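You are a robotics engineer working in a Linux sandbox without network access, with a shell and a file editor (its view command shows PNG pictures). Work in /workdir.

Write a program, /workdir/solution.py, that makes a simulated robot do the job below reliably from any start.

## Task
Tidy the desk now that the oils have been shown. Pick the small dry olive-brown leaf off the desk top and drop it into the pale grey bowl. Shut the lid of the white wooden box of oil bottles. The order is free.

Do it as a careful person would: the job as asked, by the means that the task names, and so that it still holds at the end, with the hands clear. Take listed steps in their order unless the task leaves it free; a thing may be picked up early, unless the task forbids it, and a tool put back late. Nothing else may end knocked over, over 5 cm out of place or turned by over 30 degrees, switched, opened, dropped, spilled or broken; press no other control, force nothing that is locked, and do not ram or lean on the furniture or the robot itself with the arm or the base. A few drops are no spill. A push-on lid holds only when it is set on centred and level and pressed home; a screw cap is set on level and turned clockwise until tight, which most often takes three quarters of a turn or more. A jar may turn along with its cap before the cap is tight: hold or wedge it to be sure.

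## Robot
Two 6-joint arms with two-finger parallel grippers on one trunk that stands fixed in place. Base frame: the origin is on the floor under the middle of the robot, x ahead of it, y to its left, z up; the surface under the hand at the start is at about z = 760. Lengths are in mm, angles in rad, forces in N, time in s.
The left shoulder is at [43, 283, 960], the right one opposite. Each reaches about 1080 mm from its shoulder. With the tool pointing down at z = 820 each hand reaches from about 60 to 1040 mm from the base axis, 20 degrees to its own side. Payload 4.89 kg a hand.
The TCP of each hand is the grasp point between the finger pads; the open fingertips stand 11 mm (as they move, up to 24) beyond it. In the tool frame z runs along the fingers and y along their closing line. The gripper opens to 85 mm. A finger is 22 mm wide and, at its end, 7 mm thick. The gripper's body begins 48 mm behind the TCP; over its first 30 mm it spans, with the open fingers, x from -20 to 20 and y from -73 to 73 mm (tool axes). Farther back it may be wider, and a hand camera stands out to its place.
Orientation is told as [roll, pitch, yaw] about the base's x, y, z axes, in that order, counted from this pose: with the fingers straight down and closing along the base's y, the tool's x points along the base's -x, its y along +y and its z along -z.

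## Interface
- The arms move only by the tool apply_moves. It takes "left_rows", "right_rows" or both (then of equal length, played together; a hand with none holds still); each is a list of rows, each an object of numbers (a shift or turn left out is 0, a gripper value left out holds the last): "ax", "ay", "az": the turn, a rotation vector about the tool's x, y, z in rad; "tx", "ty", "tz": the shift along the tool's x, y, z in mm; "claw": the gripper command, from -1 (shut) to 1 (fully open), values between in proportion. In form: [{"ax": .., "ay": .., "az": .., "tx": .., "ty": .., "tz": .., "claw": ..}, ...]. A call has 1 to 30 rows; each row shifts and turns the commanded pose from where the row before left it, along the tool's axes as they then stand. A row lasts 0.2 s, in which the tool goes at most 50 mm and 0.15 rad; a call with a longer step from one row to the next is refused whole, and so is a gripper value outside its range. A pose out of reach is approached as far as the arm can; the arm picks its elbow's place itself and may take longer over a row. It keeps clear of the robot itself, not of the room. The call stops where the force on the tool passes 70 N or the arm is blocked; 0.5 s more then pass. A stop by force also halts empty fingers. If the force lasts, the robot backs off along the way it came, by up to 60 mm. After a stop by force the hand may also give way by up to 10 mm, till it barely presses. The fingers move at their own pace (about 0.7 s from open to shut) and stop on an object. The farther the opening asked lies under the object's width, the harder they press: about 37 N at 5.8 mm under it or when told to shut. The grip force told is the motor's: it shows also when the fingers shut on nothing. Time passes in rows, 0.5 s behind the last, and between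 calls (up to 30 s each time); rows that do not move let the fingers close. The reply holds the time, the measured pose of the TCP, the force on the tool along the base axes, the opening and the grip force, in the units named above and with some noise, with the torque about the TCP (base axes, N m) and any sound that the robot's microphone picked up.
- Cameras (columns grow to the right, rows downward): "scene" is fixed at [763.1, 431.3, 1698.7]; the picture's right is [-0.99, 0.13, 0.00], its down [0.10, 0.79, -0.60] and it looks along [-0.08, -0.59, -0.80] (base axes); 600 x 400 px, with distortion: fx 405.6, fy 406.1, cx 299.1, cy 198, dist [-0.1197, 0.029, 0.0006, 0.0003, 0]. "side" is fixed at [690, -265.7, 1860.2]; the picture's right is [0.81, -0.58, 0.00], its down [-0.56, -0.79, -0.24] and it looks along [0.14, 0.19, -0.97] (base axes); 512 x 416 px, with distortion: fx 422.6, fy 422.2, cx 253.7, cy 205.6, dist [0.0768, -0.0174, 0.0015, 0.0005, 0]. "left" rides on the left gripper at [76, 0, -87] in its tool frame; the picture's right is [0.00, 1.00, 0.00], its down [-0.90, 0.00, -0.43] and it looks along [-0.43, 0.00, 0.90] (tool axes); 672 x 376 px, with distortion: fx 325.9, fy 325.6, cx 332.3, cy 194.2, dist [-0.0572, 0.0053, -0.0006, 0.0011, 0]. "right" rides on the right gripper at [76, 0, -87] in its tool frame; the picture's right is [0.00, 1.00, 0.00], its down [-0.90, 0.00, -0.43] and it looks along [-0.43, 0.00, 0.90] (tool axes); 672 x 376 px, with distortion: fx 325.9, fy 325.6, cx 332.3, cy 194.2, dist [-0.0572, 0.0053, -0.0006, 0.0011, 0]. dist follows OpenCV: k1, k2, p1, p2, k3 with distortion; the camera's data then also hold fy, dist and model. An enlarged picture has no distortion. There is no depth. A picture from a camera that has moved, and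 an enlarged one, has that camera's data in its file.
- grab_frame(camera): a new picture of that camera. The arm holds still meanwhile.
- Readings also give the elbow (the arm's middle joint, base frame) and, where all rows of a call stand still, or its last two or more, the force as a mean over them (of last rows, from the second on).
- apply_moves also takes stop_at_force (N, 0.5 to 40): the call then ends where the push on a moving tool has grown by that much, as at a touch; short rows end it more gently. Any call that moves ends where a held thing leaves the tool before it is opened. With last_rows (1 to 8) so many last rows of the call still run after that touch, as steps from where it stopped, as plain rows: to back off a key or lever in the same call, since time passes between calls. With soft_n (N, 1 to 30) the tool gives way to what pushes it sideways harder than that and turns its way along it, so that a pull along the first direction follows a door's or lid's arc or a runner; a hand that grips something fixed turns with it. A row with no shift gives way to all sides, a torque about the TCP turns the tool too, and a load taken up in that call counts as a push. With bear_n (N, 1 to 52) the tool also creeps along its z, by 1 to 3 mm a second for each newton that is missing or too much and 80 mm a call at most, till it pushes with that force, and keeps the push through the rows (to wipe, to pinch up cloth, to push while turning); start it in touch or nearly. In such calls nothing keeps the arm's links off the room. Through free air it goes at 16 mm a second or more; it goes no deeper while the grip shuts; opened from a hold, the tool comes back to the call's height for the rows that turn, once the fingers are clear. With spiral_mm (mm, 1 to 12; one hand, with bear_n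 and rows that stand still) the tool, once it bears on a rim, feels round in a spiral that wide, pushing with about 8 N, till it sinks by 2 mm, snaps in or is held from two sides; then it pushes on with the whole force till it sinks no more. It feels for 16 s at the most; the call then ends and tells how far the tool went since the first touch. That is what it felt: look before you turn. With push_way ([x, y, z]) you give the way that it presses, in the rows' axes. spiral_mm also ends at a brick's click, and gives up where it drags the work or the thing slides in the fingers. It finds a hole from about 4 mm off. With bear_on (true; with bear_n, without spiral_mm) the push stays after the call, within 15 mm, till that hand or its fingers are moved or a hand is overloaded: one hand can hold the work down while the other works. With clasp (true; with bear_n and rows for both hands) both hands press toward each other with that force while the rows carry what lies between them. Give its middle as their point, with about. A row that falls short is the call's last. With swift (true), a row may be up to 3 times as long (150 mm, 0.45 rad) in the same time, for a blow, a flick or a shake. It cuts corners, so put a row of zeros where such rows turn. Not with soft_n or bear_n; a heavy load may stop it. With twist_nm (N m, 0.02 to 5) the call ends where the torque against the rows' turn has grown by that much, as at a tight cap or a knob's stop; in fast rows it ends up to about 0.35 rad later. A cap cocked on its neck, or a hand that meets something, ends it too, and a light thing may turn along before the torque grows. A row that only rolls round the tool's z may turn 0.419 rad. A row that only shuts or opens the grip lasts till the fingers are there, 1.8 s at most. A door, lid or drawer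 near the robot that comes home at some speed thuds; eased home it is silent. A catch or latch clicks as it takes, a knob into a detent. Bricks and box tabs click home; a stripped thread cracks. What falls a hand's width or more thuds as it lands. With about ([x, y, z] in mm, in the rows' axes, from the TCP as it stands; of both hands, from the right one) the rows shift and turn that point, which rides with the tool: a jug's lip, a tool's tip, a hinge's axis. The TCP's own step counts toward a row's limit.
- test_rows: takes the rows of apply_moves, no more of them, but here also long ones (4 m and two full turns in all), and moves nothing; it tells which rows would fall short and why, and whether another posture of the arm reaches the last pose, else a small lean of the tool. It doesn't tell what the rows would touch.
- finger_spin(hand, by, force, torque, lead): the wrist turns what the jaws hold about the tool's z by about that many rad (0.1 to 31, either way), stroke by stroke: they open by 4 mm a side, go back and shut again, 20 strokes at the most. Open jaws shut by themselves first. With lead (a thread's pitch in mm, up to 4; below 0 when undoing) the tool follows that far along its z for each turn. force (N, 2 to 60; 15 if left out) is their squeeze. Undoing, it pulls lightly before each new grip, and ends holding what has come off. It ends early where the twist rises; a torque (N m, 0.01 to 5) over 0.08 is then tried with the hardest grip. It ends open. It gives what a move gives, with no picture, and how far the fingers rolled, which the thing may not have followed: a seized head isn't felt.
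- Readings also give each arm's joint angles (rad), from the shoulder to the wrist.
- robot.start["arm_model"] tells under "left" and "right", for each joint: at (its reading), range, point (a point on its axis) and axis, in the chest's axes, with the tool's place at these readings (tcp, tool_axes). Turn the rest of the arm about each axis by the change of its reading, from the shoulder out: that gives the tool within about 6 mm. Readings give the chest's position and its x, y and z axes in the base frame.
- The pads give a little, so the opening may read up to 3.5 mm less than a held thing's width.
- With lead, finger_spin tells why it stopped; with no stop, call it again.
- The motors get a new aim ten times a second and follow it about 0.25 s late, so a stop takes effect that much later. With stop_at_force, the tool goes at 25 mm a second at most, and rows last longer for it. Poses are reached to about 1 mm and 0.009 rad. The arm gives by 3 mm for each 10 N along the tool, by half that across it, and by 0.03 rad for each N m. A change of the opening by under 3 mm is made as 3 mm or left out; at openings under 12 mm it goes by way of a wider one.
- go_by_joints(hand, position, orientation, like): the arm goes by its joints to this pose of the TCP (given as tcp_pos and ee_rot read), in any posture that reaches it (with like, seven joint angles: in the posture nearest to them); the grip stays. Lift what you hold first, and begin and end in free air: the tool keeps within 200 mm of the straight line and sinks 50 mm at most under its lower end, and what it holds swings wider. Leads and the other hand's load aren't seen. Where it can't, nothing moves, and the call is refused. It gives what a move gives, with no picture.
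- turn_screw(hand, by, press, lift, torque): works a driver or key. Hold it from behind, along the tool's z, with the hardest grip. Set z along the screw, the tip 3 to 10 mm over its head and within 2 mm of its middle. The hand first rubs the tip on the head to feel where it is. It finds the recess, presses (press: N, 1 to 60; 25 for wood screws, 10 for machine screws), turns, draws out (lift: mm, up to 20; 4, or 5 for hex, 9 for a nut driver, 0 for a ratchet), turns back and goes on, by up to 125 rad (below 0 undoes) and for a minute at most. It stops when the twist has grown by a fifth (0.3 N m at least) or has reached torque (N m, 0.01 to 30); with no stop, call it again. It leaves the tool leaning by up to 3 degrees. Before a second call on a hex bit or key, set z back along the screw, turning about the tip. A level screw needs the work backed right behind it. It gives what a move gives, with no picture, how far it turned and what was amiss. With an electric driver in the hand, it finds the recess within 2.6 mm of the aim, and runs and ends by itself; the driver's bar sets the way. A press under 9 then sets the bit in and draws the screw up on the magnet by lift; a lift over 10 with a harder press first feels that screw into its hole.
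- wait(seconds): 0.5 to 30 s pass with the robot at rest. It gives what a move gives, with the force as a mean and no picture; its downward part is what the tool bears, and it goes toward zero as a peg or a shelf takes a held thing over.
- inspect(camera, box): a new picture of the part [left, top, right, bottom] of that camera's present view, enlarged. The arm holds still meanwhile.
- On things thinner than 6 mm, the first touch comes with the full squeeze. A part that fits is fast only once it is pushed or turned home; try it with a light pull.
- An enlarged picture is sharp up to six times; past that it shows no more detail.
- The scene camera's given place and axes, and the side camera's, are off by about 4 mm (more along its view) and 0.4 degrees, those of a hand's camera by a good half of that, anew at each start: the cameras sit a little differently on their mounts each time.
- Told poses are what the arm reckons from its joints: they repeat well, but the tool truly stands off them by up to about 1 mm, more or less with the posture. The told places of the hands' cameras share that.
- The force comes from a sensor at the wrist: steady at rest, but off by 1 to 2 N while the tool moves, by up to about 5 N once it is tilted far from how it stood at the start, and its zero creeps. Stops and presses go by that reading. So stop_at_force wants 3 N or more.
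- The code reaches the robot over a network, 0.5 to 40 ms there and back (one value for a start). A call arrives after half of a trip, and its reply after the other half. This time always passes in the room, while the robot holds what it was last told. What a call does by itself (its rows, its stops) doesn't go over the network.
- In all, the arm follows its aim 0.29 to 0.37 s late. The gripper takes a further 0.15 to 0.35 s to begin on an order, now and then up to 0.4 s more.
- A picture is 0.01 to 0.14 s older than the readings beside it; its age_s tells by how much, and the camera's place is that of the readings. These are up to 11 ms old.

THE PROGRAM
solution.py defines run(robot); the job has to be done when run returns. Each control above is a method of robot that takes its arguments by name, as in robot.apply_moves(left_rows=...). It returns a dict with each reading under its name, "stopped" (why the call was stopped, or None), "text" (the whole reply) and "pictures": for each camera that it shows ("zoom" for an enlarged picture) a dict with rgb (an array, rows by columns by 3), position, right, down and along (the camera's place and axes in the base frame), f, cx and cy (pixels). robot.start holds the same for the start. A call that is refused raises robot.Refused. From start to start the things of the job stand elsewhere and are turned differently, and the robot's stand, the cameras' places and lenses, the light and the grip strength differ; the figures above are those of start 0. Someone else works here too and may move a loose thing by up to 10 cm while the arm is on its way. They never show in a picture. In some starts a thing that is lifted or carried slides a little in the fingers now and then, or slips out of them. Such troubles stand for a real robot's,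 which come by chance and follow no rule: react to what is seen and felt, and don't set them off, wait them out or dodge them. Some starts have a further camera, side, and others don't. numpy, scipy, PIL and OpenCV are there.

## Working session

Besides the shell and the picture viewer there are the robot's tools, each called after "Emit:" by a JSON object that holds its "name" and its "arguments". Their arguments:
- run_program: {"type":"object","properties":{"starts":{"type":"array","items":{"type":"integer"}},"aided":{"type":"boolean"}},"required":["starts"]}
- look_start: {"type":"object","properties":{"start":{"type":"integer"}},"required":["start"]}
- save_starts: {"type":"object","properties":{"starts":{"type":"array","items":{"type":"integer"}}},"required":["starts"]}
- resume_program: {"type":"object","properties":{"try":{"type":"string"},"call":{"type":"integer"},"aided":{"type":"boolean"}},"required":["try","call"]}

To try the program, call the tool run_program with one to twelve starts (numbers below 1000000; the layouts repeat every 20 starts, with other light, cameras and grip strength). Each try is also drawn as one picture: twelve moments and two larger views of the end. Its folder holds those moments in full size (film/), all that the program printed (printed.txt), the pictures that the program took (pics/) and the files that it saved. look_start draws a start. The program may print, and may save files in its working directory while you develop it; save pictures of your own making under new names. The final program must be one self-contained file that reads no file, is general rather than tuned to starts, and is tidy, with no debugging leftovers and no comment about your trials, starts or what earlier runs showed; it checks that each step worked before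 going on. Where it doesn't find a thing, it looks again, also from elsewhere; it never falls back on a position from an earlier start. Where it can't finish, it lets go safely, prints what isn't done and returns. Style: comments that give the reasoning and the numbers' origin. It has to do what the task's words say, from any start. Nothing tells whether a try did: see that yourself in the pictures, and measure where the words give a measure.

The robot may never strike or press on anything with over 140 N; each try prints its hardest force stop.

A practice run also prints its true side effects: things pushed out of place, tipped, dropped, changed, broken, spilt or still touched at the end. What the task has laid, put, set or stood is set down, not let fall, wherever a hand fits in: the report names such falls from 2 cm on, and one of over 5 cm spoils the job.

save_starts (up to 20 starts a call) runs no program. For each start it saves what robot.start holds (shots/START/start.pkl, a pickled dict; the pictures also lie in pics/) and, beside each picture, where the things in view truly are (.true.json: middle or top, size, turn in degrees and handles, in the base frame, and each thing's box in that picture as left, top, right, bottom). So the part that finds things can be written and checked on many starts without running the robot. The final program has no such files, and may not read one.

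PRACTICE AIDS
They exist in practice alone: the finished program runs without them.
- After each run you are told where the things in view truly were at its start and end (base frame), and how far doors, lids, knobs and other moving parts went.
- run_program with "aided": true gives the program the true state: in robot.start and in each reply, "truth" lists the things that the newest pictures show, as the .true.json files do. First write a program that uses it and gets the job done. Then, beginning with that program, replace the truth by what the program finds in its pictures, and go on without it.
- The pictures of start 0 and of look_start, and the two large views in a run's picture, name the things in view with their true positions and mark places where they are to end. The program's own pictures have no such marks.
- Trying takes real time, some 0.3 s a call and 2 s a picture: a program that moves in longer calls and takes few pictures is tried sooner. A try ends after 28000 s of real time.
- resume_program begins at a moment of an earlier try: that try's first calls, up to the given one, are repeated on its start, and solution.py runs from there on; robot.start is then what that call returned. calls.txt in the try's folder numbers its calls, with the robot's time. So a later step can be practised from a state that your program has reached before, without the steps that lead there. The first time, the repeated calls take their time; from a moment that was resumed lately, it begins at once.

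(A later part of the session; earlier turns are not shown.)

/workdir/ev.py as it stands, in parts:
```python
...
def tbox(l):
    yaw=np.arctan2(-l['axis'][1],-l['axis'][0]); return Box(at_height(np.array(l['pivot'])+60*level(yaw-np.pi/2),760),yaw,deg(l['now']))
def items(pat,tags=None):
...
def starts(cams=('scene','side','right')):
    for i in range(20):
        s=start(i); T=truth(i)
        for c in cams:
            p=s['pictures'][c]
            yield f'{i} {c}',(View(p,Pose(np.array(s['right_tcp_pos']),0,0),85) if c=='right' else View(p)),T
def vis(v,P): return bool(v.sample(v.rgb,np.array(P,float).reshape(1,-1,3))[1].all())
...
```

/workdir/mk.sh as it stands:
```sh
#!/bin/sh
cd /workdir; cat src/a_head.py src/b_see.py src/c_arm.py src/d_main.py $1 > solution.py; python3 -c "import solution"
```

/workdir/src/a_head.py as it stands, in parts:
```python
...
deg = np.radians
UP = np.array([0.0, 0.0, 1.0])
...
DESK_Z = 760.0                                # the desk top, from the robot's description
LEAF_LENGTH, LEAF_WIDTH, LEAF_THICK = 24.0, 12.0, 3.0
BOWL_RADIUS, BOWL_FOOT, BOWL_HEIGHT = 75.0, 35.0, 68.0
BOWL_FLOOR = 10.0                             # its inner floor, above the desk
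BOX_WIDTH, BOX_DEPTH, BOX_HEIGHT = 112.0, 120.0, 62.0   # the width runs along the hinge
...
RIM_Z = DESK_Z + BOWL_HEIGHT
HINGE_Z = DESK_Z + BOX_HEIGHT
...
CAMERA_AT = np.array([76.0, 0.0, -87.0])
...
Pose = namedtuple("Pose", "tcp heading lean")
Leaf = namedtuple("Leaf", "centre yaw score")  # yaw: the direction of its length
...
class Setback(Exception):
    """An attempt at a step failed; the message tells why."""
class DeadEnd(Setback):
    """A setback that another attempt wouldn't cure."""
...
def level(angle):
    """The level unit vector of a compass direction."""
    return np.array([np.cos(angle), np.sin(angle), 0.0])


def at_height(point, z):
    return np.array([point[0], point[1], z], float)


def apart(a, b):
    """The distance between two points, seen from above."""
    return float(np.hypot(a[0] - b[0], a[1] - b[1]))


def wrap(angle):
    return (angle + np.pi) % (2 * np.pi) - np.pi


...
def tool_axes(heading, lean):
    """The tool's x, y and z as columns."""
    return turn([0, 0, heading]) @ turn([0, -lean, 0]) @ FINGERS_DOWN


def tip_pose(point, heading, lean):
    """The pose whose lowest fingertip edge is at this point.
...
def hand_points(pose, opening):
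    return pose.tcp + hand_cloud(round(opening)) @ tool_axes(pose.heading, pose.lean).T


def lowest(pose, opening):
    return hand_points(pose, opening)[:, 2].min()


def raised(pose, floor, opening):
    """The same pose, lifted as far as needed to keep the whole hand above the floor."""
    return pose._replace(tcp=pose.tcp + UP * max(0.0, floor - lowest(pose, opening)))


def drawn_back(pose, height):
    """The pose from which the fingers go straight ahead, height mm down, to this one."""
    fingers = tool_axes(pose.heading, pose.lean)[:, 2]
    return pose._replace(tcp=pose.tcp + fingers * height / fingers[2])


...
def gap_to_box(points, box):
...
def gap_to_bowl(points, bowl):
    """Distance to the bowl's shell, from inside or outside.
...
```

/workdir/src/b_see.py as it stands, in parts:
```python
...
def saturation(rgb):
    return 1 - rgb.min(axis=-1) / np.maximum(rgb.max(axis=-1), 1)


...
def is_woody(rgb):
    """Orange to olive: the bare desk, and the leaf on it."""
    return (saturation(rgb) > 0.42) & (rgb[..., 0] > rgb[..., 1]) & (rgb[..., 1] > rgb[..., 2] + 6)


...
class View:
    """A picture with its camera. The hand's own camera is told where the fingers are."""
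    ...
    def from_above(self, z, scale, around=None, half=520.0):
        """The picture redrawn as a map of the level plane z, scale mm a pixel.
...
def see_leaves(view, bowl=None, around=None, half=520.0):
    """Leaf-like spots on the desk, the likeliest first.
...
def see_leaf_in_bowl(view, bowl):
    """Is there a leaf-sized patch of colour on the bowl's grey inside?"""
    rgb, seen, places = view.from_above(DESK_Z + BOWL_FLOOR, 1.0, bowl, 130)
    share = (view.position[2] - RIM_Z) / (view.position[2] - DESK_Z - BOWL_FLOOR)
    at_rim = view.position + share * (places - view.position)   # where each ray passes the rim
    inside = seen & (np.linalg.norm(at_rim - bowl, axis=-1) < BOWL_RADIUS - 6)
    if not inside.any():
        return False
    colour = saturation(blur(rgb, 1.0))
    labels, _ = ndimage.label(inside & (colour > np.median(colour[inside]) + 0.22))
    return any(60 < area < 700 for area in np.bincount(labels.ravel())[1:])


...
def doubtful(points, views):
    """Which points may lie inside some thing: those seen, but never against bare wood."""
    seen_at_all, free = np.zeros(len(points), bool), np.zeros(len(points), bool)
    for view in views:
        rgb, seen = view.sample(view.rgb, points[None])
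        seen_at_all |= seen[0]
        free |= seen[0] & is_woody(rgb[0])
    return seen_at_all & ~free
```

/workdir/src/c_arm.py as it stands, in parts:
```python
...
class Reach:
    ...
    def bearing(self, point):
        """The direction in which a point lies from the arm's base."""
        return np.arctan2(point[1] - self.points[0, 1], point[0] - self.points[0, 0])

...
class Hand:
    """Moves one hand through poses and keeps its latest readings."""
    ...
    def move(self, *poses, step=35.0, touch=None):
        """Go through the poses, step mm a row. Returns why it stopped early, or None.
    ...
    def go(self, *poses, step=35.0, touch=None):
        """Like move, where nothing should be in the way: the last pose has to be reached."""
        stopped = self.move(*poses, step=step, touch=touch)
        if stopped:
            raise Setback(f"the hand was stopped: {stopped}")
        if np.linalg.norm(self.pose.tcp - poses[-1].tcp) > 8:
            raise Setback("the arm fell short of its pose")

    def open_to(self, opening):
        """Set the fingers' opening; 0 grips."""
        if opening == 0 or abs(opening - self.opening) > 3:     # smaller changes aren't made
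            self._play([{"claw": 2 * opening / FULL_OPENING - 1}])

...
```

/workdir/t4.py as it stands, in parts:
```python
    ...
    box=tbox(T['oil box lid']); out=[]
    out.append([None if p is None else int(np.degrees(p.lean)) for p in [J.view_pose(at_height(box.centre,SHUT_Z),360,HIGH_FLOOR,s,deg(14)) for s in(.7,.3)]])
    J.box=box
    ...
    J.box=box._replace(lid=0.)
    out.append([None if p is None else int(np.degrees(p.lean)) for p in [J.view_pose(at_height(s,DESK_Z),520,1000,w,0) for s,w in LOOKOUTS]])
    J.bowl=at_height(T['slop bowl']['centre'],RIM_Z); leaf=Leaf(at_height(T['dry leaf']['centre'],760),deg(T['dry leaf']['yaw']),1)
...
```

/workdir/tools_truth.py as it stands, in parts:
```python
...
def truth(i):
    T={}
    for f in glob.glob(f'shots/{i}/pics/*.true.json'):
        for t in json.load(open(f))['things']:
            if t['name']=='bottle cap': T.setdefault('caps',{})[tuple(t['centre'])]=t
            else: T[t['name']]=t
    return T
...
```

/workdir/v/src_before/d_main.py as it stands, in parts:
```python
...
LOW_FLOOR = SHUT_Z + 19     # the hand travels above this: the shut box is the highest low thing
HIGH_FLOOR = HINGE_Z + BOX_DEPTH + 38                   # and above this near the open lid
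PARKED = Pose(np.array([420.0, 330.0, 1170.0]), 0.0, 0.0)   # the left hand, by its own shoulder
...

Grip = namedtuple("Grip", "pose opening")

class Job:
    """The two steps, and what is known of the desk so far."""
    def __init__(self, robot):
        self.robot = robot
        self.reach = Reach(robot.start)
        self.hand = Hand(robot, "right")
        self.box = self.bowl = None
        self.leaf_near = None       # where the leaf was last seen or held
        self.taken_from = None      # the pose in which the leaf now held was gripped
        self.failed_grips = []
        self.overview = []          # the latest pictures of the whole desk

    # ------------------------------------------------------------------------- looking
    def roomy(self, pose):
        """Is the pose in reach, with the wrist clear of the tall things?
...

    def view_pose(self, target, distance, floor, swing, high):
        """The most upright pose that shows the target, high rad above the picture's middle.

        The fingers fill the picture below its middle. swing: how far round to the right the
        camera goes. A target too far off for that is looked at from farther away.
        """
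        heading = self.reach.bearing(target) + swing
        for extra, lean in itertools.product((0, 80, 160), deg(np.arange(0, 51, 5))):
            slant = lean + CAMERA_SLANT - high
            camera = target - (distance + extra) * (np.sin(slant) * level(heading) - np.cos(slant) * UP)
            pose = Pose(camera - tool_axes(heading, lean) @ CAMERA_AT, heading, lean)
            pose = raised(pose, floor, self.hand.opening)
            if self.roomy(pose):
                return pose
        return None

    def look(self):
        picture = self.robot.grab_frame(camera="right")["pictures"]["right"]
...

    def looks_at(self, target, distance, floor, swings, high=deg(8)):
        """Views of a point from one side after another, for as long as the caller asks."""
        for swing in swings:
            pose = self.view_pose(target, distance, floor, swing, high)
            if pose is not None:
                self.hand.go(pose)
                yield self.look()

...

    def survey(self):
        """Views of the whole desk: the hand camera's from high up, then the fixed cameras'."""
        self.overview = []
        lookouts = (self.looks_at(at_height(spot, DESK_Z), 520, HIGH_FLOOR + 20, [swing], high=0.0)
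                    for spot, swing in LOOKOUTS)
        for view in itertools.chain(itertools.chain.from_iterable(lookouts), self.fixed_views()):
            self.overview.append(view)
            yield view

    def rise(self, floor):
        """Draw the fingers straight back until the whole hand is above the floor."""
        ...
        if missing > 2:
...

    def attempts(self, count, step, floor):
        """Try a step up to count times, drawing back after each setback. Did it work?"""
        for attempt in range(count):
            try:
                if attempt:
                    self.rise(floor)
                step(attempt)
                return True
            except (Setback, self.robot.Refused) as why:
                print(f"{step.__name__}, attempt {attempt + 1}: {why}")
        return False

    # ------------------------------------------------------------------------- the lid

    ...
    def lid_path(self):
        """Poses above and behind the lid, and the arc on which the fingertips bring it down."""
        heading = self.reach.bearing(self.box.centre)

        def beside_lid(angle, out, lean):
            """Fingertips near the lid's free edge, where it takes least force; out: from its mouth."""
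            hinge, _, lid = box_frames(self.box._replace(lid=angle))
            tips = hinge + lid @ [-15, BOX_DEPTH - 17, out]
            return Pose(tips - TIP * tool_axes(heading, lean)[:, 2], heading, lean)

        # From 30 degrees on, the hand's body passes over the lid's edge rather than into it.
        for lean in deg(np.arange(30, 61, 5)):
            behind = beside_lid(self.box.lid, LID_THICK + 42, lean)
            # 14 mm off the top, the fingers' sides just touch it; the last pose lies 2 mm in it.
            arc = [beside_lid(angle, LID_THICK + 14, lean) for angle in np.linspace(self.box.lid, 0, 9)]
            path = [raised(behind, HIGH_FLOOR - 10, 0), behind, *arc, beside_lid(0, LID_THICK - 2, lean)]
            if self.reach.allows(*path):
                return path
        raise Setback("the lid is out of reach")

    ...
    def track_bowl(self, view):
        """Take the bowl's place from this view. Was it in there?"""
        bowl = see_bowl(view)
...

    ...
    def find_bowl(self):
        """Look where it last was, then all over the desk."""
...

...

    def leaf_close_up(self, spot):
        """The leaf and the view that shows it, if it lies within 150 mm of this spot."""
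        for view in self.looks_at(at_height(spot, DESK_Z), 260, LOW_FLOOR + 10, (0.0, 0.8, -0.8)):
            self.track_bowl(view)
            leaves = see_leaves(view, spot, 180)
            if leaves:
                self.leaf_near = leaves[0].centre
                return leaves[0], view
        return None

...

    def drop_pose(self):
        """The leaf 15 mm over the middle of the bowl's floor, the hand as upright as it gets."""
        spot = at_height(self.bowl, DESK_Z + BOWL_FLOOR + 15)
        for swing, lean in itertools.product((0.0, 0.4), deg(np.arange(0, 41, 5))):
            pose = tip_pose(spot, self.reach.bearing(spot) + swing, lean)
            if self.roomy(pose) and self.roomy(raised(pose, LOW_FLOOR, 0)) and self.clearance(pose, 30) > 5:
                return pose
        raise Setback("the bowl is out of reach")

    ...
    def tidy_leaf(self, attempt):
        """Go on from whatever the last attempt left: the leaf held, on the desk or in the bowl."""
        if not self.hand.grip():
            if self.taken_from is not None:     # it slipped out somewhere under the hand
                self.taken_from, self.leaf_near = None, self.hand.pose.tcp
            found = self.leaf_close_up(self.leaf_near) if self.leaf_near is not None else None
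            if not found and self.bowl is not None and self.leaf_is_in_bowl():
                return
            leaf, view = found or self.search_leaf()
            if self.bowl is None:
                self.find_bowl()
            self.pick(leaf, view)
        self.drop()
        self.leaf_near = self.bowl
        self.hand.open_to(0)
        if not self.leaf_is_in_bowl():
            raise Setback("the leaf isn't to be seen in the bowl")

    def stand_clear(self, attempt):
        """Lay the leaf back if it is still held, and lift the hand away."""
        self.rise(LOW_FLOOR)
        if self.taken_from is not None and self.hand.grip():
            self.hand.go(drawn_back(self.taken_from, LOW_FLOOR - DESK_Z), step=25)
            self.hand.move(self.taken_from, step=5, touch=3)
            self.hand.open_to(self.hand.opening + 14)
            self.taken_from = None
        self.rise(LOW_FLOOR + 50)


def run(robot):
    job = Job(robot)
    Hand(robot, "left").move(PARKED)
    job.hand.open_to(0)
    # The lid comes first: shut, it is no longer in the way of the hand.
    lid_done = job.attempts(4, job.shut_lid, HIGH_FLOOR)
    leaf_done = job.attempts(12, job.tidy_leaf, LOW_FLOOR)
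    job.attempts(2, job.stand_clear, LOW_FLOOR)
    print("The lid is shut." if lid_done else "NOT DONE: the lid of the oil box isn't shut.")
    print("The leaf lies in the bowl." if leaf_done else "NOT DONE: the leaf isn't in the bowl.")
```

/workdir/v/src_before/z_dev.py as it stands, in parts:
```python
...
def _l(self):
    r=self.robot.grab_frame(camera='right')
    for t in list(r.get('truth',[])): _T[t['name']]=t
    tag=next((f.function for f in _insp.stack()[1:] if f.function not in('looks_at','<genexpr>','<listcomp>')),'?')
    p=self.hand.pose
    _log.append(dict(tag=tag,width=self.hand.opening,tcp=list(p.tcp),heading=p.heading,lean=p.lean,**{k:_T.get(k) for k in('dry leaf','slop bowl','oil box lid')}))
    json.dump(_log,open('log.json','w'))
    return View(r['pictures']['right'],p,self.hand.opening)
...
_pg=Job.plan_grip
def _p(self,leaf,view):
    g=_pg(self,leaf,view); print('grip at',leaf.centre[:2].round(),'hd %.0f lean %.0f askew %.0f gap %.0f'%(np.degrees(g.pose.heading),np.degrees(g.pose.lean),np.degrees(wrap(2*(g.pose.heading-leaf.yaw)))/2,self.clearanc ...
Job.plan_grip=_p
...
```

View /workdir/v/m.png

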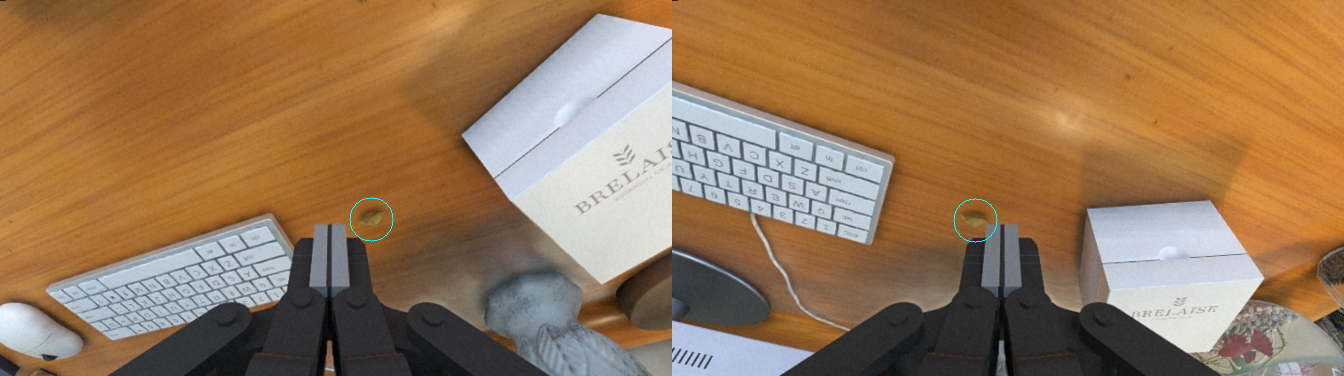

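```bash
cd /workdir && python3 - <<'E'
def sub(f,a,b):
    s=open(f).read(); assert s.count(a)==1,(f,a,s.count(a)); open(f,'w').write(s.replace(a,b))
def between(f,a,b,new):
    s=open(f).read(); i=s.index(a); j=s.index(b,i); open(f,'w').write(s[:i]+new+s[j:])
A,B,C,D='src/a_head.py','src/b_see.py','src/c_arm.py','src/d_main.py'
sub(B,'any(60 < area < 700','any(30 < area < 700')
sub(B,'''        free |= seen[0] & is_woody(rgb[0])''','''        free |= seen[0] & is_woody(rgb[0]) & (saturation(rgb[0]) > 0.55)    # the floor has 0.4''')
sub(D,'''        self.failed_grips = []
''','''        self.failed_grips = []
        self.slid = np.zeros(3)     # how far the hand has pushed the bowl
''')
sub(D,'''    def view_pose(self, target, distance, floor, swing, high):''','''    def view_pose(self, target, distance, floor, swing, high, least_lean):''')
sub(D,'''deg(np.arange(0, 51, 5))):
            slant''','''np.arange(least_lean, deg(51), deg(5))):
            slant''')
sub(D,'''swings, high=deg(8)):
        """Views of a point from one side after another, for as long as the caller asks."""
        for swing in swings:
            pose = self.view_pose(target, distance, floor, swing, high)''','''swings, high=deg(8), least_lean=0.0):
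        """Views of a point from one side after another, for as long as the caller asks."""
        for swing in swings:
            pose = self.view_pose(target, distance, floor, swing, high, least_lean)''')
sub(D,'''    def survey(self):
        """Views of the whole desk: the hand camera's from high up, then the fixed cameras'."""
        self.overview = []
        lookouts = (self.looks_at(at_height(spot, DESK_Z), 520, HIGH_FLOOR + 20, [swing], high=0.0)
''','''    def survey(self, aside=0.0):
        """Views of the whole desk: the hand camera's from high up, then the fixed cameras'."""
        self.overview = []
        lookouts = (self.looks_at(at_height(spot, DESK_Z), 520, HIGH_FLOOR + 20, [swing + aside], high=0.0)
''')
sub(D,'''                print(f"{step.__name__}, attempt {attempt + 1}: {why}")
''','''                print(f"{step.__name__}, attempt {attempt + 1}: {why}")
                if isinstance(why, DeadEnd):
                    break
''')
sub(D,'''the fingers' sides just touch it; the last pose lies 2 mm in it.''','''the fingers' sides just touch it; the last pose lies well in it.''')
between(D,'    def leaf_close_up','    def drop_pose','''    def leaf_among(self, views, spot):
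        """The leaf and the first of these views that shows it, within 150 mm of the spot."""
        for view in views:
            self.track_bowl(view)
            leaves = see_leaves(view, self.bowl, spot, 180)
            if leaves:
                self.leaf_near = leaves[0].centre
                return leaves[0], view
        return None

    def leaf_close_up(self, spot):
        return self.leaf_among(self.looks_at(at_height(spot, DESK_Z), 260, LOW_FLOOR + 10, (0.0, 0.8, -0.8)), spot)

    def leaf_under_rim(self):
        """Look in under the bowl's overhang from every side in reach. That takes a slant of 25 degrees."""
        def views():
            for swing in deg([0, -45, 45, -90, 90, -125, 125]):
                foot = at_height(self.bowl, DESK_Z) - 55 * level(self.reach.bearing(self.bowl) + swing)
                yield from self.looks_at(foot, 260, LOW_FLOOR + 10, [swing], high=deg(12), least_lean=deg(20))
        return self.leaf_among(views(), self.bowl)

    def search_leaf(self):
        """Survey the desk and look closely at each leaf-like spot; then again from another side."""
        for aside in (0.0, 0.6):
            tried = []
            for view in self.survey(aside):
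                self.track_bowl(view)
                for leaf in see_leaves(view, self.bowl)[:2]:
                    if all(apart(leaf.centre, spot) > 40 for spot in tried):
                        tried.append(leaf.centre)
                        found = self.leaf_close_up(leaf.centre)
                        if found:
                            return found
            found = self.leaf_under_rim() if self.bowl is not None else None
            if found:
                return found
        raise DeadEnd("the leaf is nowhere to be seen")

    def gap(self, points):
        """The least gap between these points and the bowl or the box."""
        gap = gap_to_bowl(points, self.bowl).min()
        return gap if self.box is None else min(gap, gap_to_box(points, self.box).min())

    def clearance(self, pose, opening):
        """The gap that the hand keeps on its way in to this pose."""
        points = np.vstack([hand_points(drawn_back(pose, height), opening) for height in (0, 40, 80)])
        return self.gap(points[points[:, 2] < HINGE_Z + BOX_DEPTH])

    def grip_options(self, leaf):
        """Ways to pinch the leaf, with their costs. Best is upright and across its width."""
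        for swing, lean in itertools.product(range(-180, 180, 10), (0, *range(15, 41, 5), *range(-35, -14, 5))):
            pose = tip_pose(leaf.centre, wrap(leaf.yaw + deg(swing)), deg(lean))
            twist = abs(wrap(pose.heading - self.reach.bearing(leaf.centre)))
            failures = sum(apart(pose.tcp, old.tcp) < 25 and abs(wrap(pose.heading - old.heading)) < 0.4
                           for old in self.failed_grips)
            askew = abs((swing + 90) % 180 - 90)
            # Upright pads reach the desk all along their width and turn the leaf straight. Leaning
            # ones are low at one edge only, and ride up on a corner that meets them beside it.
            riding = np.tan(deg(min(askew, 90 - askew))) / np.tan(deg(abs(lean))) if lean else 0
            if twist > deg(125) or riding > 0.6 or failures > 1:    # 125: well inside the last joint's range
                continue
            cost = np.interp(askew, (0, 30, 45), (0, 6, 12)) + 3 * twist + 20 * failures
            cost += 15 + 0.3 * abs(lean) + 25 * riding if lean else 0
            # 11 mm to spare at each pad, for the camera's error and the leaf's curl.
            opening = 22 + np.hypot(LEAF_LENGTH * np.sin(deg(askew)), LEAF_WIDTH * np.cos(deg(askew)))
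            yield cost, Grip(pose, opening)

    def plan_grip(self, leaf, view):
        """The cheapest grip for which there is room and reach, with the leaf in sight; or None."""
        best_cost, best = np.inf, None
        for cost, grip in sorted(self.grip_options(leaf), key=lambda option: option[0]):
            if cost >= best_cost:
                break
            looks = [drawn_back(grip.pose, height) for height in LOOK_HEIGHTS]
            sight = np.vstack([np.linspace(leaf.centre, camera_place(pose), 25) for pose in looks])
            gap = self.clearance(*grip)
            if gap < 6 or self.gap(sight) < 10 or not all(map(self.roomy, (grip.pose, *looks))):
                continue
            # Other things, such as the keyboard, are known only as what hides the wood.
            points = hand_points(*grip)
            lowness = np.exp((DESK_Z - points[:, 2]) / 30)
            cost += 2 * max(20 - gap, 0) + 150 * np.average(doubtful(points, [view, *self.overview]), weights=lowness)
            if cost < best_cost:
                best_cost, best = cost, grip
        return best

    def pick(self, leaf, pose, opening):
        """Pinch the leaf off the desk, looking twice more on the way down."""
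        self.hand.open_to(opening)
        self.hand.go(drawn_back(pose, LOOK_HEIGHTS[0]))
        self.failed_grips.append(pose)      # until it has worked
        for height in LOOK_HEIGHTS[1:] + (None,):
            found = self.leaf_among([self.look()], leaf.centre)
            if not found:
                raise Setback("the leaf is no longer in view")
            if apart(found[0].centre, leaf.centre) > 15 or self.clearance(pose, opening) < 3:
                raise Setback("the leaf or the bowl has been moved")
            leaf = found[0]
            pose = tip_pose(leaf.centre, pose.heading, pose.lean)
            if height:
                self.hand.go(drawn_back(pose, height), step=10, touch=4)
        # The leaf is 3 mm thick, so the tips have to rest on the desk: feel for it, straight down.
        self.hand.go(raised(pose, DESK_Z + 8, opening), step=5, touch=4)
        self.hand.move(pose._replace(tcp=pose.tcp - 6 * UP), step=2, touch=3)
        if lowest(self.hand.pose, opening) > DESK_Z + LEAF_THICK / 2:
            raise Setback("the fingers met something above the desk")
        # 2 mm more of the arm's give are 7 N, which keep the tips down while they shut.
        self.hand.go(self.hand.pose._replace(tcp=self.hand.pose.tcp - 2 * UP))
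        if not self.hand.grip():
            self.hand.open_to(opening)
            raise Setback("the fingers shut on nothing")
        self.failed_grips.pop()
        self.taken_from = self.hand.pose
        self.hand.go(raised(self.hand.pose, DESK_Z + 8, opening), step=5)
        self.rise(LOW_FLOOR)

    def slide_bowl(self, leaf, view):
        """Make room beside the leaf: push the bowl from inside, low down, where it can't tip."""
        options = []
        for angle in deg(np.arange(0, 360, 15)):
            shift = MOST_SLIDE * level(angle) - self.slid
            goal = self.bowl + shift
            gain = apart(goal, leaf.centre) - apart(self.bowl, leaf.centre)
            if gain < 12 or self.box is not None and gap_to_box(goal[None], self.box)[0] < BOWL_RADIUS + 10:
                continue
            way = np.arctan2(shift[1], shift[0])
            ahead = np.array([at_height(goal, DESK_Z) + (BOWL_RADIUS + 10) * level(way + aside)
                              for aside in np.linspace(-1, 1, 11)])
            options.append((30 * doubtful(ahead, [view, *self.overview]).mean() - gain, way, shift))
        for _, way, shift in sorted(options, key=lambda option: option[0]):
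            start = at_height(self.bowl, DESK_Z + BOWL_FLOOR + 12)
            for lean in deg(np.arange(0, 31, 10)):
                inside, pushed = (tip_pose(tips, self.reach.bearing(start), lean)
                                  for tips in (start, start + SLIDE_SLACK * level(way) + shift))
                above, after = (raised(pose, LOW_FLOOR, 0) for pose in (inside, inside._replace(tcp=inside.tcp + shift)))
                if all(map(self.roomy, (above, inside, pushed, after))):
                    self.hand.go(above)
                    before = self.bowl
                    if not self.track_bowl(self.look()) or apart(self.bowl, before) > 8:
                        raise Setback("the bowl has been moved")
                    self.hand.go(inside, step=10, touch=4)
                    self.slid = self.slid + shift
                    self.hand.move(pushed, step=5, touch=12)
                    self.hand.go(self.hand.pose._replace(tcp=self.hand.pose.tcp - 20 * level(way)), step=10)
                    self.rise(LOW_FLOOR)
                    self.find_bowl()
                    return
        raise DeadEnd("the hand can't get at the leaf where it lies")

''')
sub(D,'''            self.pick(leaf, view)
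''','''            grip = self.plan_grip(leaf, view)
            if grip is None:
                self.slide_bowl(leaf, view)
                raise Setback("the leaf lay too near the bowl, which now stands aside")
            self.pick(leaf, *grip)
''')
sub(D,'''Grip = namedtuple("Grip", "pose opening")''','''LOOK_HEIGHTS = (LOW_FLOOR - DESK_Z, 25)     # of the fingertips, on the way down to the leaf
MOST_SLIDE = 38.0           # of the bowl: under the 50 mm that a thing may be out of place
SLIDE_SLACK = 42.0          # the fingers' way from the bowl's middle to its wall

Grip = namedtuple("Grip", "pose opening")''')
sub(A,'''def lowest(pose, opening):''','''def camera_place(pose):
    return pose.tcp + tool_axes(pose.heading, pose.lean) @ CAMERA_AT


def lowest(pose, opening):''')
Z='src/z_dev.py'
sub(Z,"g=_pg(self,leaf,view); print(","g=_pg(self,leaf,view); g and print(")
sub(Z,"not in('looks_at',","not in('looks_at','leaf_among','views',")
E
sed -i 's/s,deg(14))/s,deg(14),0)/g; s/1000,w,0)/1000,w,0,0)/' t4.py; python3 t4.py
cat > t6.py <<'E'
from ev import *
class R: pass
rng=np.random.default_rng(0); Ts=[]; from collections import Counter; C=Counter()
for rep in range(9):
  for i in range(20):
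    r=R(); r.start=start(i); T=truth(i); J=Job(r); J.hand.readings=dict(r.start,right_width=0)
    J.box=tbox(T['oil box lid'])._replace(lid=0.)
    bowl=at_height(T['slop bowl']['centre'],RIM_Z); c=at_height(T['dry leaf']['centre'],760)
    mode=rep%3; d=level(rng.uniform(0,7))
    if mode==0: c=c+d*rng.uniform(50,100)
    elif mode==1: bowl=bowl+d*rng.uniform(50,100)
    else: c=at_height(bowl,760)+d*rng.uniform(48,110)
    if mode<2 and apart(c,bowl)<95: continue
    gb=gap_to_box(c[None],J.box)[0]
    if gb<20: continue
    J.bowl=bowl; leaf=Leaf(c,rng.uniform(0,7),1); t=time.time()
    v=View(r.start['pictures']['scene']); v.clear[:]=0
    g=J.plan_grip(leaf,v); Ts.append(time.time()-t)
    if g is None:
        r0=apart(c,bowl); J.bowl=bowl+at_height(bowl-c,0)/r0*36; g=J.plan_grip(leaf,v)
        C[mode,'slide' if g else 'NONE']+=1
        if not g or mode<2: print('no grip',i,mode,c[:2].round(),'r',round(r0),'dir',round(np.degrees(np.arctan2(*(c-bowl)[1::-1]))),'box',round(gb),'reach',round(apart(c,[43,-283])),'after slide',g is not None)
    else: C[mode,'upright' if g.pose.lean==0 else 'lean']+=1
    try: J.drop_pose()
    except Setback: print('no drop',i,bowl)
print(sorted(C.items()),max(Ts))
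E
time python3 t6.py
```

```text
0 [14, 14] [14, 14] ('lid', 29, 14) [0, 0, 0, 0, 0] ('grip', 63, 0, 'askew', -90, 62, '0.2s') ('drop', 10, 15)
1 [25, 20] [25, 20] ('lid', 45, 6) [0, 0, 0, 0, 0] ('grip', 9, 15, 'askew', 0, 10, '0.7s') ('drop', 0, 15)
2 [14, 14] [14, 14] ('lid', 29, 13) [0, 0, 0, 0, 0] ('grip', 24, 0, 'askew', -50, 22, '0.1s') ('drop', 0, 15)
3 [25, 20] [25, 20] ('lid', 40, 9) [0, 0, 0, 0, 0] ('grip', 9, 0, 'askew', 70, 21, '0.2s') ('drop', 0, 15)
4 [20, 20] [20, 20] ('lid', 40, 9) [0, 0, 0, 0, 0] ('grip', 42, 0, 'askew', 0, 48, '0.0s') ('drop', 0, 15)
5 [25, 20] [25, 20] ('lid', 45, 6) [0, 0, 0, 0, 0] ('grip', 54, 0, 'askew', 0, 80, '0.0s') ('drop', 0, 15)
6 [14, 14] [14, 14] ('lid', 29, 14) [0, 0, 0, 0, 0] ('grip', 9, 0, 'askew', 10, 22, '0.0s') ('drop', 0, 15)
7 [14, 10] [14, 10] ('lid', 29, 13) [0, 0, 0, 0, 0] ('grip', 27, 0, 'askew', -20, 21, '0.0s') ('drop', 0, 15)
8 [14, 14] [14, 14] ('lid', 29, 14) [0, 0, 0, 0, 0] ('grip', 90, 0, 'askew', 0, 35, '0.1s') ('drop', 0, 15)
9 [25, 20] [25, 20] ('lid', 40, 9) [0, 0, 0, 0, 0] ('grip', 6, 0, 'askew', 0, 45, '0.0s') ('drop', 0, 15)
10 [20, 14] [20, 14] ('lid', 29, 14) [0, 0, 0, 0, 0] ('grip', 66, 0, 'askew', 50, 20, '0.1s') ('drop', 0, 15)
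11 [25, 20] [25, 20] ('lid', 40, 9) [0, 0, 0, 0, 0] ('grip', 29, 0, 'askew', 0, 40, '0.0s') ('drop', 0, 15)
12 [25, 20] [25, 20] ('lid', 45, 6) [0, 0, 0, 0, 0] ('grip', 49, 0, 'askew', 0, 82, '0.0s') ('drop', 0, 15)
13 [25, 20] [25, 20] ('lid', 45, 6) [0, 0, 0, 0, 0] ('grip', 66, 0, 'askew', -30, 24, '0.1s') ('drop', 0, 15)
14 [20, 20] [20, 20] ('lid', 40, 9) [0, 0, 0, 0, 0] ('grip', 81, 15, 'askew', -90, 36, '0.3s') ('drop', 0, 15)
15 [25, 20] [25, 20] ('lid', 45, 6) [0, 0, 0, 0, 0] ('grip', 55, 35, 'askew', 90, 37, '0.7s') ('drop', 0, 15)
16 [20, 14] [20, 14] ('lid', 29, 14) [0, 0, 0, 0, 0] ('grip', 20, 0, 'askew', 0, 34, '0.0s') ('drop', 0, 15)
17 [14, 14] [14, 14] ('lid', 29, 14) [0, 0, 0, 0, 0] ('grip', 11, 15, 'askew', 0, 65, '0.3s') ('drop', 10, 15)
18 [25, 20] [25, 20] ('lid', 40, 9) [0, 0, 0, 0, 0] ('grip', -40, 0, 'askew', 0, 62, '0.0s') ('drop', 0, 15)
19 [25, 20] [25, 20] ('lid', 45, 6) [0, 0, 0, 0, 0] ('grip', 29, 0, 'askew', 0, 74, '0.0s') ('drop', 0, 15)
no grip 14 0 [831.  52.] r 217 dir 68 box 26 reach 856 after slide False
no grip 14 1 [894.   5.] r 117 dir 37 box 69 reach 898 after slide True
no grip 0 2 [1023. -484.] r 80 dir -56 box 506 reach 1000 after slide False
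no grip 4 2 [ 932. -169.] r 62 dir -4 box 246 reach 896 after slide False
no grip 11 2 [ 976. -217.] r 74 dir -30 box 261 reach 935 after slide False
no grip 12 2 [ 852. -217.] r 71 dir 4 box 255 reach 812 after slide False
no grip 14 2 [ 803. -132.] r 56 dir 19 box 210 reach 775 after slide False
no grip 15 2 [ 907. -269.] r 72 dir 24 box 302 reach 865 after slide False
no grip 18 2 [ 901. -160.] r 80 dir -7 box 193 reach 867 after slide False
no grip 19 2 [815. -27.] r 68 dir 39 box 83 reach 813 after slide False
no grip 0 2 [1035. -374.] r 72 dir 38 box 408 reach 996 after slide False
no grip 11 2 [ 965. -180.] r 53 dir 0 box 222 reach 928 after slide False
no grip 17 2 [1085. -453.] r 92 dir 5 box 501 reach 1056 after slide False
no grip 1 1 [ 981. -185.] r 101 dir -7 box 187 reach 943 after slide False
no grip 2 2 [ 928. -190.] r 82 dir 30 box 243 reach 890 after slide False
no grip 13 2 [ 846. -161.] r 78 dir 5 box 202 reach 812 after slide False
no grip 19 2 [788. -29.] r 49 dir 57 box 92 reach 787 after slide False
[((0, 'NONE'), 1), ((0, 'lean'), 9), ((0, 'upright'), 40), ((1, 'NONE'), 1), ((1, 'lean'), 10), ((1, 'slide'), 1), ((1, 'upright'), 43), ((2, 'NONE'), 14), ((2, 'lean'), 21), ((2, 'slide'), 23), ((2, 'upright'), 2)] 0.8645236492156982
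real	0m59.546s
user	0m56.463s
sys	0m3.272s
```

```bash
cd /workdir && cat > t9.py <<'E'
from ev import *
from PIL import Image
ims=[]
for i in range(20):
    s=start(i); T=truth(i); V=[View(s['pictures'][c]) for c in('scene','side') if c in s['pictures']]+[View(s['pictures']['right'],Pose(np.array(s['right_tcp_pos']),0,0),85)]
    rgb,seen,pl=V[1].from_above(760,3.5,np.array([800,-150,760]),560)
    d=np.array([doubtful(row,V) for row in pl])
    im=(rgb*seen[...,None]*0.6).astype(np.uint8); im[...,2][d]=230
    im=np.ascontiguousarray(np.rot90(im[::-1])); cv2.putText(im,str(i),(3,14),0,0.5,(255,255,0)); ims.append(im)
Image.fromarray(np.vstack([np.hstack(ims[i:i+5]) for i in range(0,20,5)])).save('v/m.png')
E
python3 t9.py
```

```text
(no output)
```

View /workdir/v/m.png

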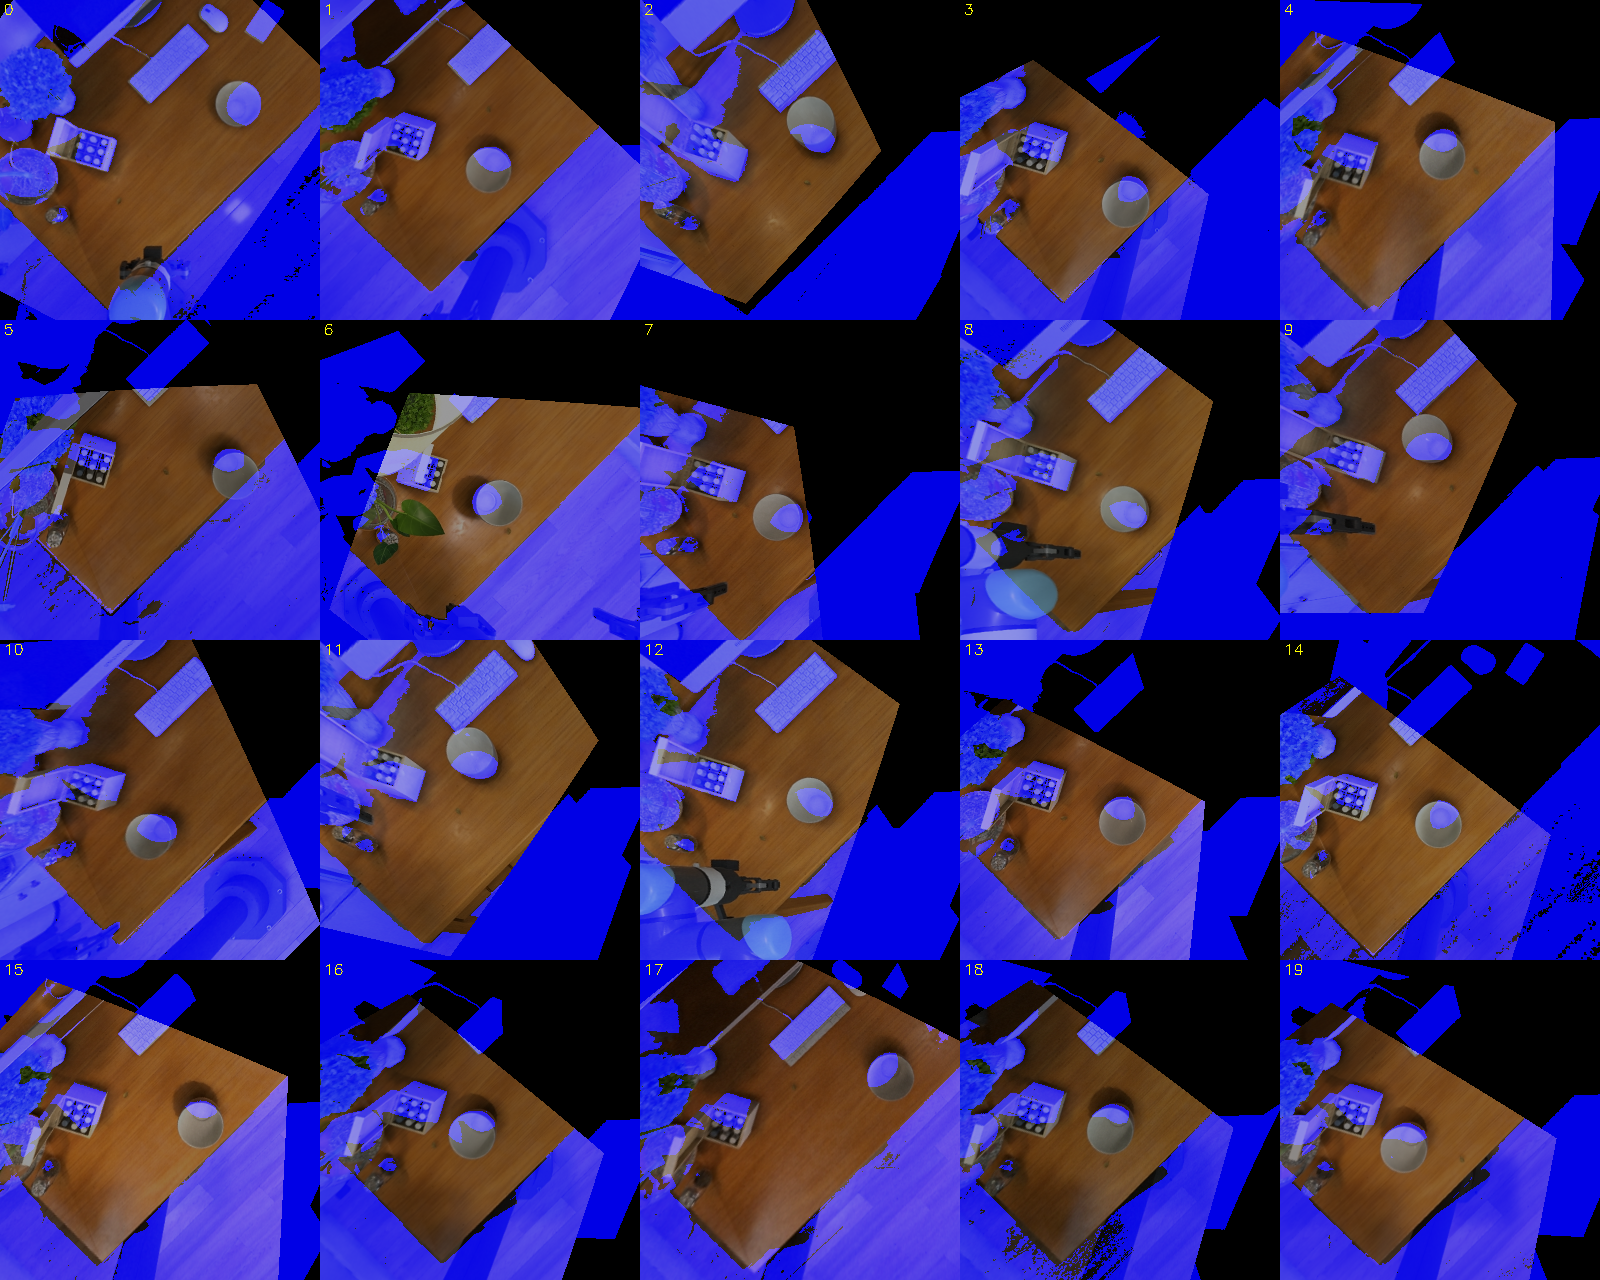

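```bash
cd /workdir && python3 - <<'E'
def sub(f,a,b):
    s=open(f).read(); assert s.count(a)==1,(f,a,s.count(a)); open(f,'w').write(s.replace(a,b))
def between(f,a,b,new):
    s=open(f).read(); i=s.index(a); j=s.index(b,i); open(f,'w').write(s[:i]+new+s[j:])
A,B,C,D='src/a_head.py','src/b_see.py','src/c_arm.py','src/d_main.py'
between(D,'    def slide_bowl','    def drop_pose','')
sub(D,'''    def drop_pose(self):''','''    def drop_pose(self):''')
sub(D,'''    def stand_clear(self, attempt):''','''    def stand_clear(self, attempt):''')
sub(D,'''                self.slide_bowl(leaf, view)
''','''                self.make_room(leaf)
''')
sub(D,'''MOST_SLIDE = 38.0           # of the bowl: under the 50 mm that a thing may be out of place
SLIDE_SLACK = 42.0          # the fingers' way from the bowl's middle to its wall
''','')
sub(D,'''

def run(robot):''','''
    # ------------------------------------------------------- a bowl that is in the way

    def slide_path(self, shift):
        """Poses in which the shut fingers push the bowl from inside, low down, where it can't tip."""
        way = shift / np.linalg.norm(shift)
        middle = at_height(self.bowl, DESK_Z + BOWL_FLOOR + 15)
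        # At this height the fingers meet the wall 45 mm from the middle. They back off at the end.
        tips = (middle + 15 * way, middle + 45 * way + shift, middle + 15 * way + shift)
        for lean in deg(np.arange(0, 31, 5)):
            inside, pushed, eased = (tip_pose(tip, self.reach.bearing(middle), lean) for tip in tips)
            path = (raised(inside, LOW_FLOOR, 0), inside, pushed, eased, raised(eased, LOW_FLOOR, 0))
            if all(map(self.roomy, path)):
                return path
        return None

    def slide_bowl(self, shift):
        path = self.slide_path(shift)
        if path is None:
            raise DeadEnd("the bowl is out of reach")
        above, inside, pushed, eased, away = path
        before = self.bowl
        self.hand.go(above)
        if not self.track_bowl(self.look()) or apart(self.bowl, before) > 10:
            raise Setback("the bowl has been moved")
        self.hand.go(inside, step=10, touch=4)
        self.hand.move(pushed, step=5, touch=12)    # the bowl slides under a few N
        back = self.hand.pose.tcp - pushed.tcp      # if it was stopped, it leaves from there
        self.hand.go(*(pose._replace(tcp=pose.tcp + back) for pose in (eased, away)), step=15)
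        self.find_bowl()
        self.slid = self.slid + self.bowl - before

    def make_room(self, leaf):
        """Slide the bowl over bare desk, by as little as leaves the hand room at the leaf."""
        wanted = max(BOWL_RADIUS + 60, apart(self.bowl, leaf.centre) + 30)
        views = list(self.survey())
        for length, way in itertools.product((35, 50, 65, 80, 95, 110, 125), deg(np.arange(0, 360, 10))):
            shift = length * level(way)
            goal = self.bowl + shift
            # 50 mm beyond its foot: that covers the error in where the desk is seen to end.
            ahead = [at_height(goal, DESK_Z) + (BOWL_FOOT + 50) * level(way + side) for side in np.linspace(-1.5, 1.5, 21)]
            if (apart(goal, leaf.centre) > wanted and shift @ (self.bowl - leaf.centre) > 0
                    and doubtful(np.array(ahead), views).sum() < 2 and self.slide_path(shift)
                    and (self.box is None or gap_to_box(goal[None], self.box)[0] > BOWL_RADIUS + 10)):
                return self.slide_bowl(shift)
        raise DeadEnd("the hand can't get at the leaf where it lies")

    def put_bowl_back(self, attempt):
        if np.linalg.norm(self.slid) > 15:
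            self.find_bowl()
            self.slide_bowl(-self.slid)
        if np.linalg.norm(self.slid) > 15:
            raise Setback(f"the bowl stands {np.linalg.norm(self.slid):.0f} mm from its place")


def run(robot):''')
sub(D,'''    job.attempts(2, job.stand_clear, LOW_FLOOR)
''','''    job.attempts(2, job.stand_clear, LOW_FLOOR)
    if not job.attempts(3, job.put_bowl_back, LOW_FLOOR):
        print("NOT DONE: the bowl isn't back in its place.")
''')
E
cat > src/x_near.py <<'E'

# throw-away test: lay the leaf beside the bowl, then let the program recover
CASES={0:(60,0,62),1:(0,0,70),2:(30,40,60),3:(150,0,55),4:(-10,90,65),5:(100,20,52),6:(200,0,75),7:(60,0,55)}
def run(robot):
    for t in robot.start.get('truth',[]): _T[t['name']]=t
    job = Job(robot)
    Hand(robot, "left").move(PARKED)
    job.hand.open_to(0)
    job.attempts(4, job.shut_lid, HIGH_FLOOR)
    leaf,view=job.search_leaf()
    if job.bowl is None: job.find_bowl()
    job.pick(leaf,*job.plan_grip(leaf,view))
    rng=np.random.default_rng(int(abs(leaf.centre[0]*100)))
    # lay it at r=105 (upright), then slide the bowl toward it
    for a in rng.uniform(-1.2,1.2,30)+job.reach.bearing(job.bowl)+(np.pi if rng.random()<.3 else 0):
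        spot=at_height(job.bowl,DESK_Z)+112*level(a)
        ok=[p for p in(tip_pose(spot+UP*3,wrap(a+s),0) for s in(0,np.pi)) if abs(wrap(p.heading-job.reach.bearing(spot)))<2.1 and job.roomy(raised(p,LOW_FLOOR,0)) and job.clearance(p,30)>5]
        if ok and not doubtful(np.array([spot,spot+40*level(a)]),list(job.overview)).any(): break
    else: print('no spot'); return
    p=ok[0]; job.hand.go(raised(p,LOW_FLOOR,0),step=25); job.hand.move(p,step=10,touch=4); print('held',job.hand.grip())
    job.hand.open_to(30); job.rise(LOW_FLOOR); job.hand.open_to(0); job.taken_from=None
    job.find_bowl(); b0=job.bowl
    want=rng.uniform(35,60); job.slide_bowl(want*level(a)); print('slid',job.slid.round(),'wanted',(want*level(a)).round(),'r now',round(apart(job.bowl,spot)))
    job.slide_bowl(-job.slid*0+1e-3*level(a)) if False else None
    job.slid=np.zeros(3); job.leaf_near=spot; job.look(); print('truth bowl',_T['slop bowl']['centre'],_T['slop bowl']['yaw'])
    print('leaf',job.attempts(12, job.tidy_leaf, LOW_FLOOR),job.slid.round())
    job.attempts(2, job.stand_clear, LOW_FLOOR)
    print('back',job.attempts(3, job.put_bowl_back, LOW_FLOOR),job.slid.round())
E
./mk.sh "src/z_dev.py src/x_near.py"
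```

```text
(no output)
```

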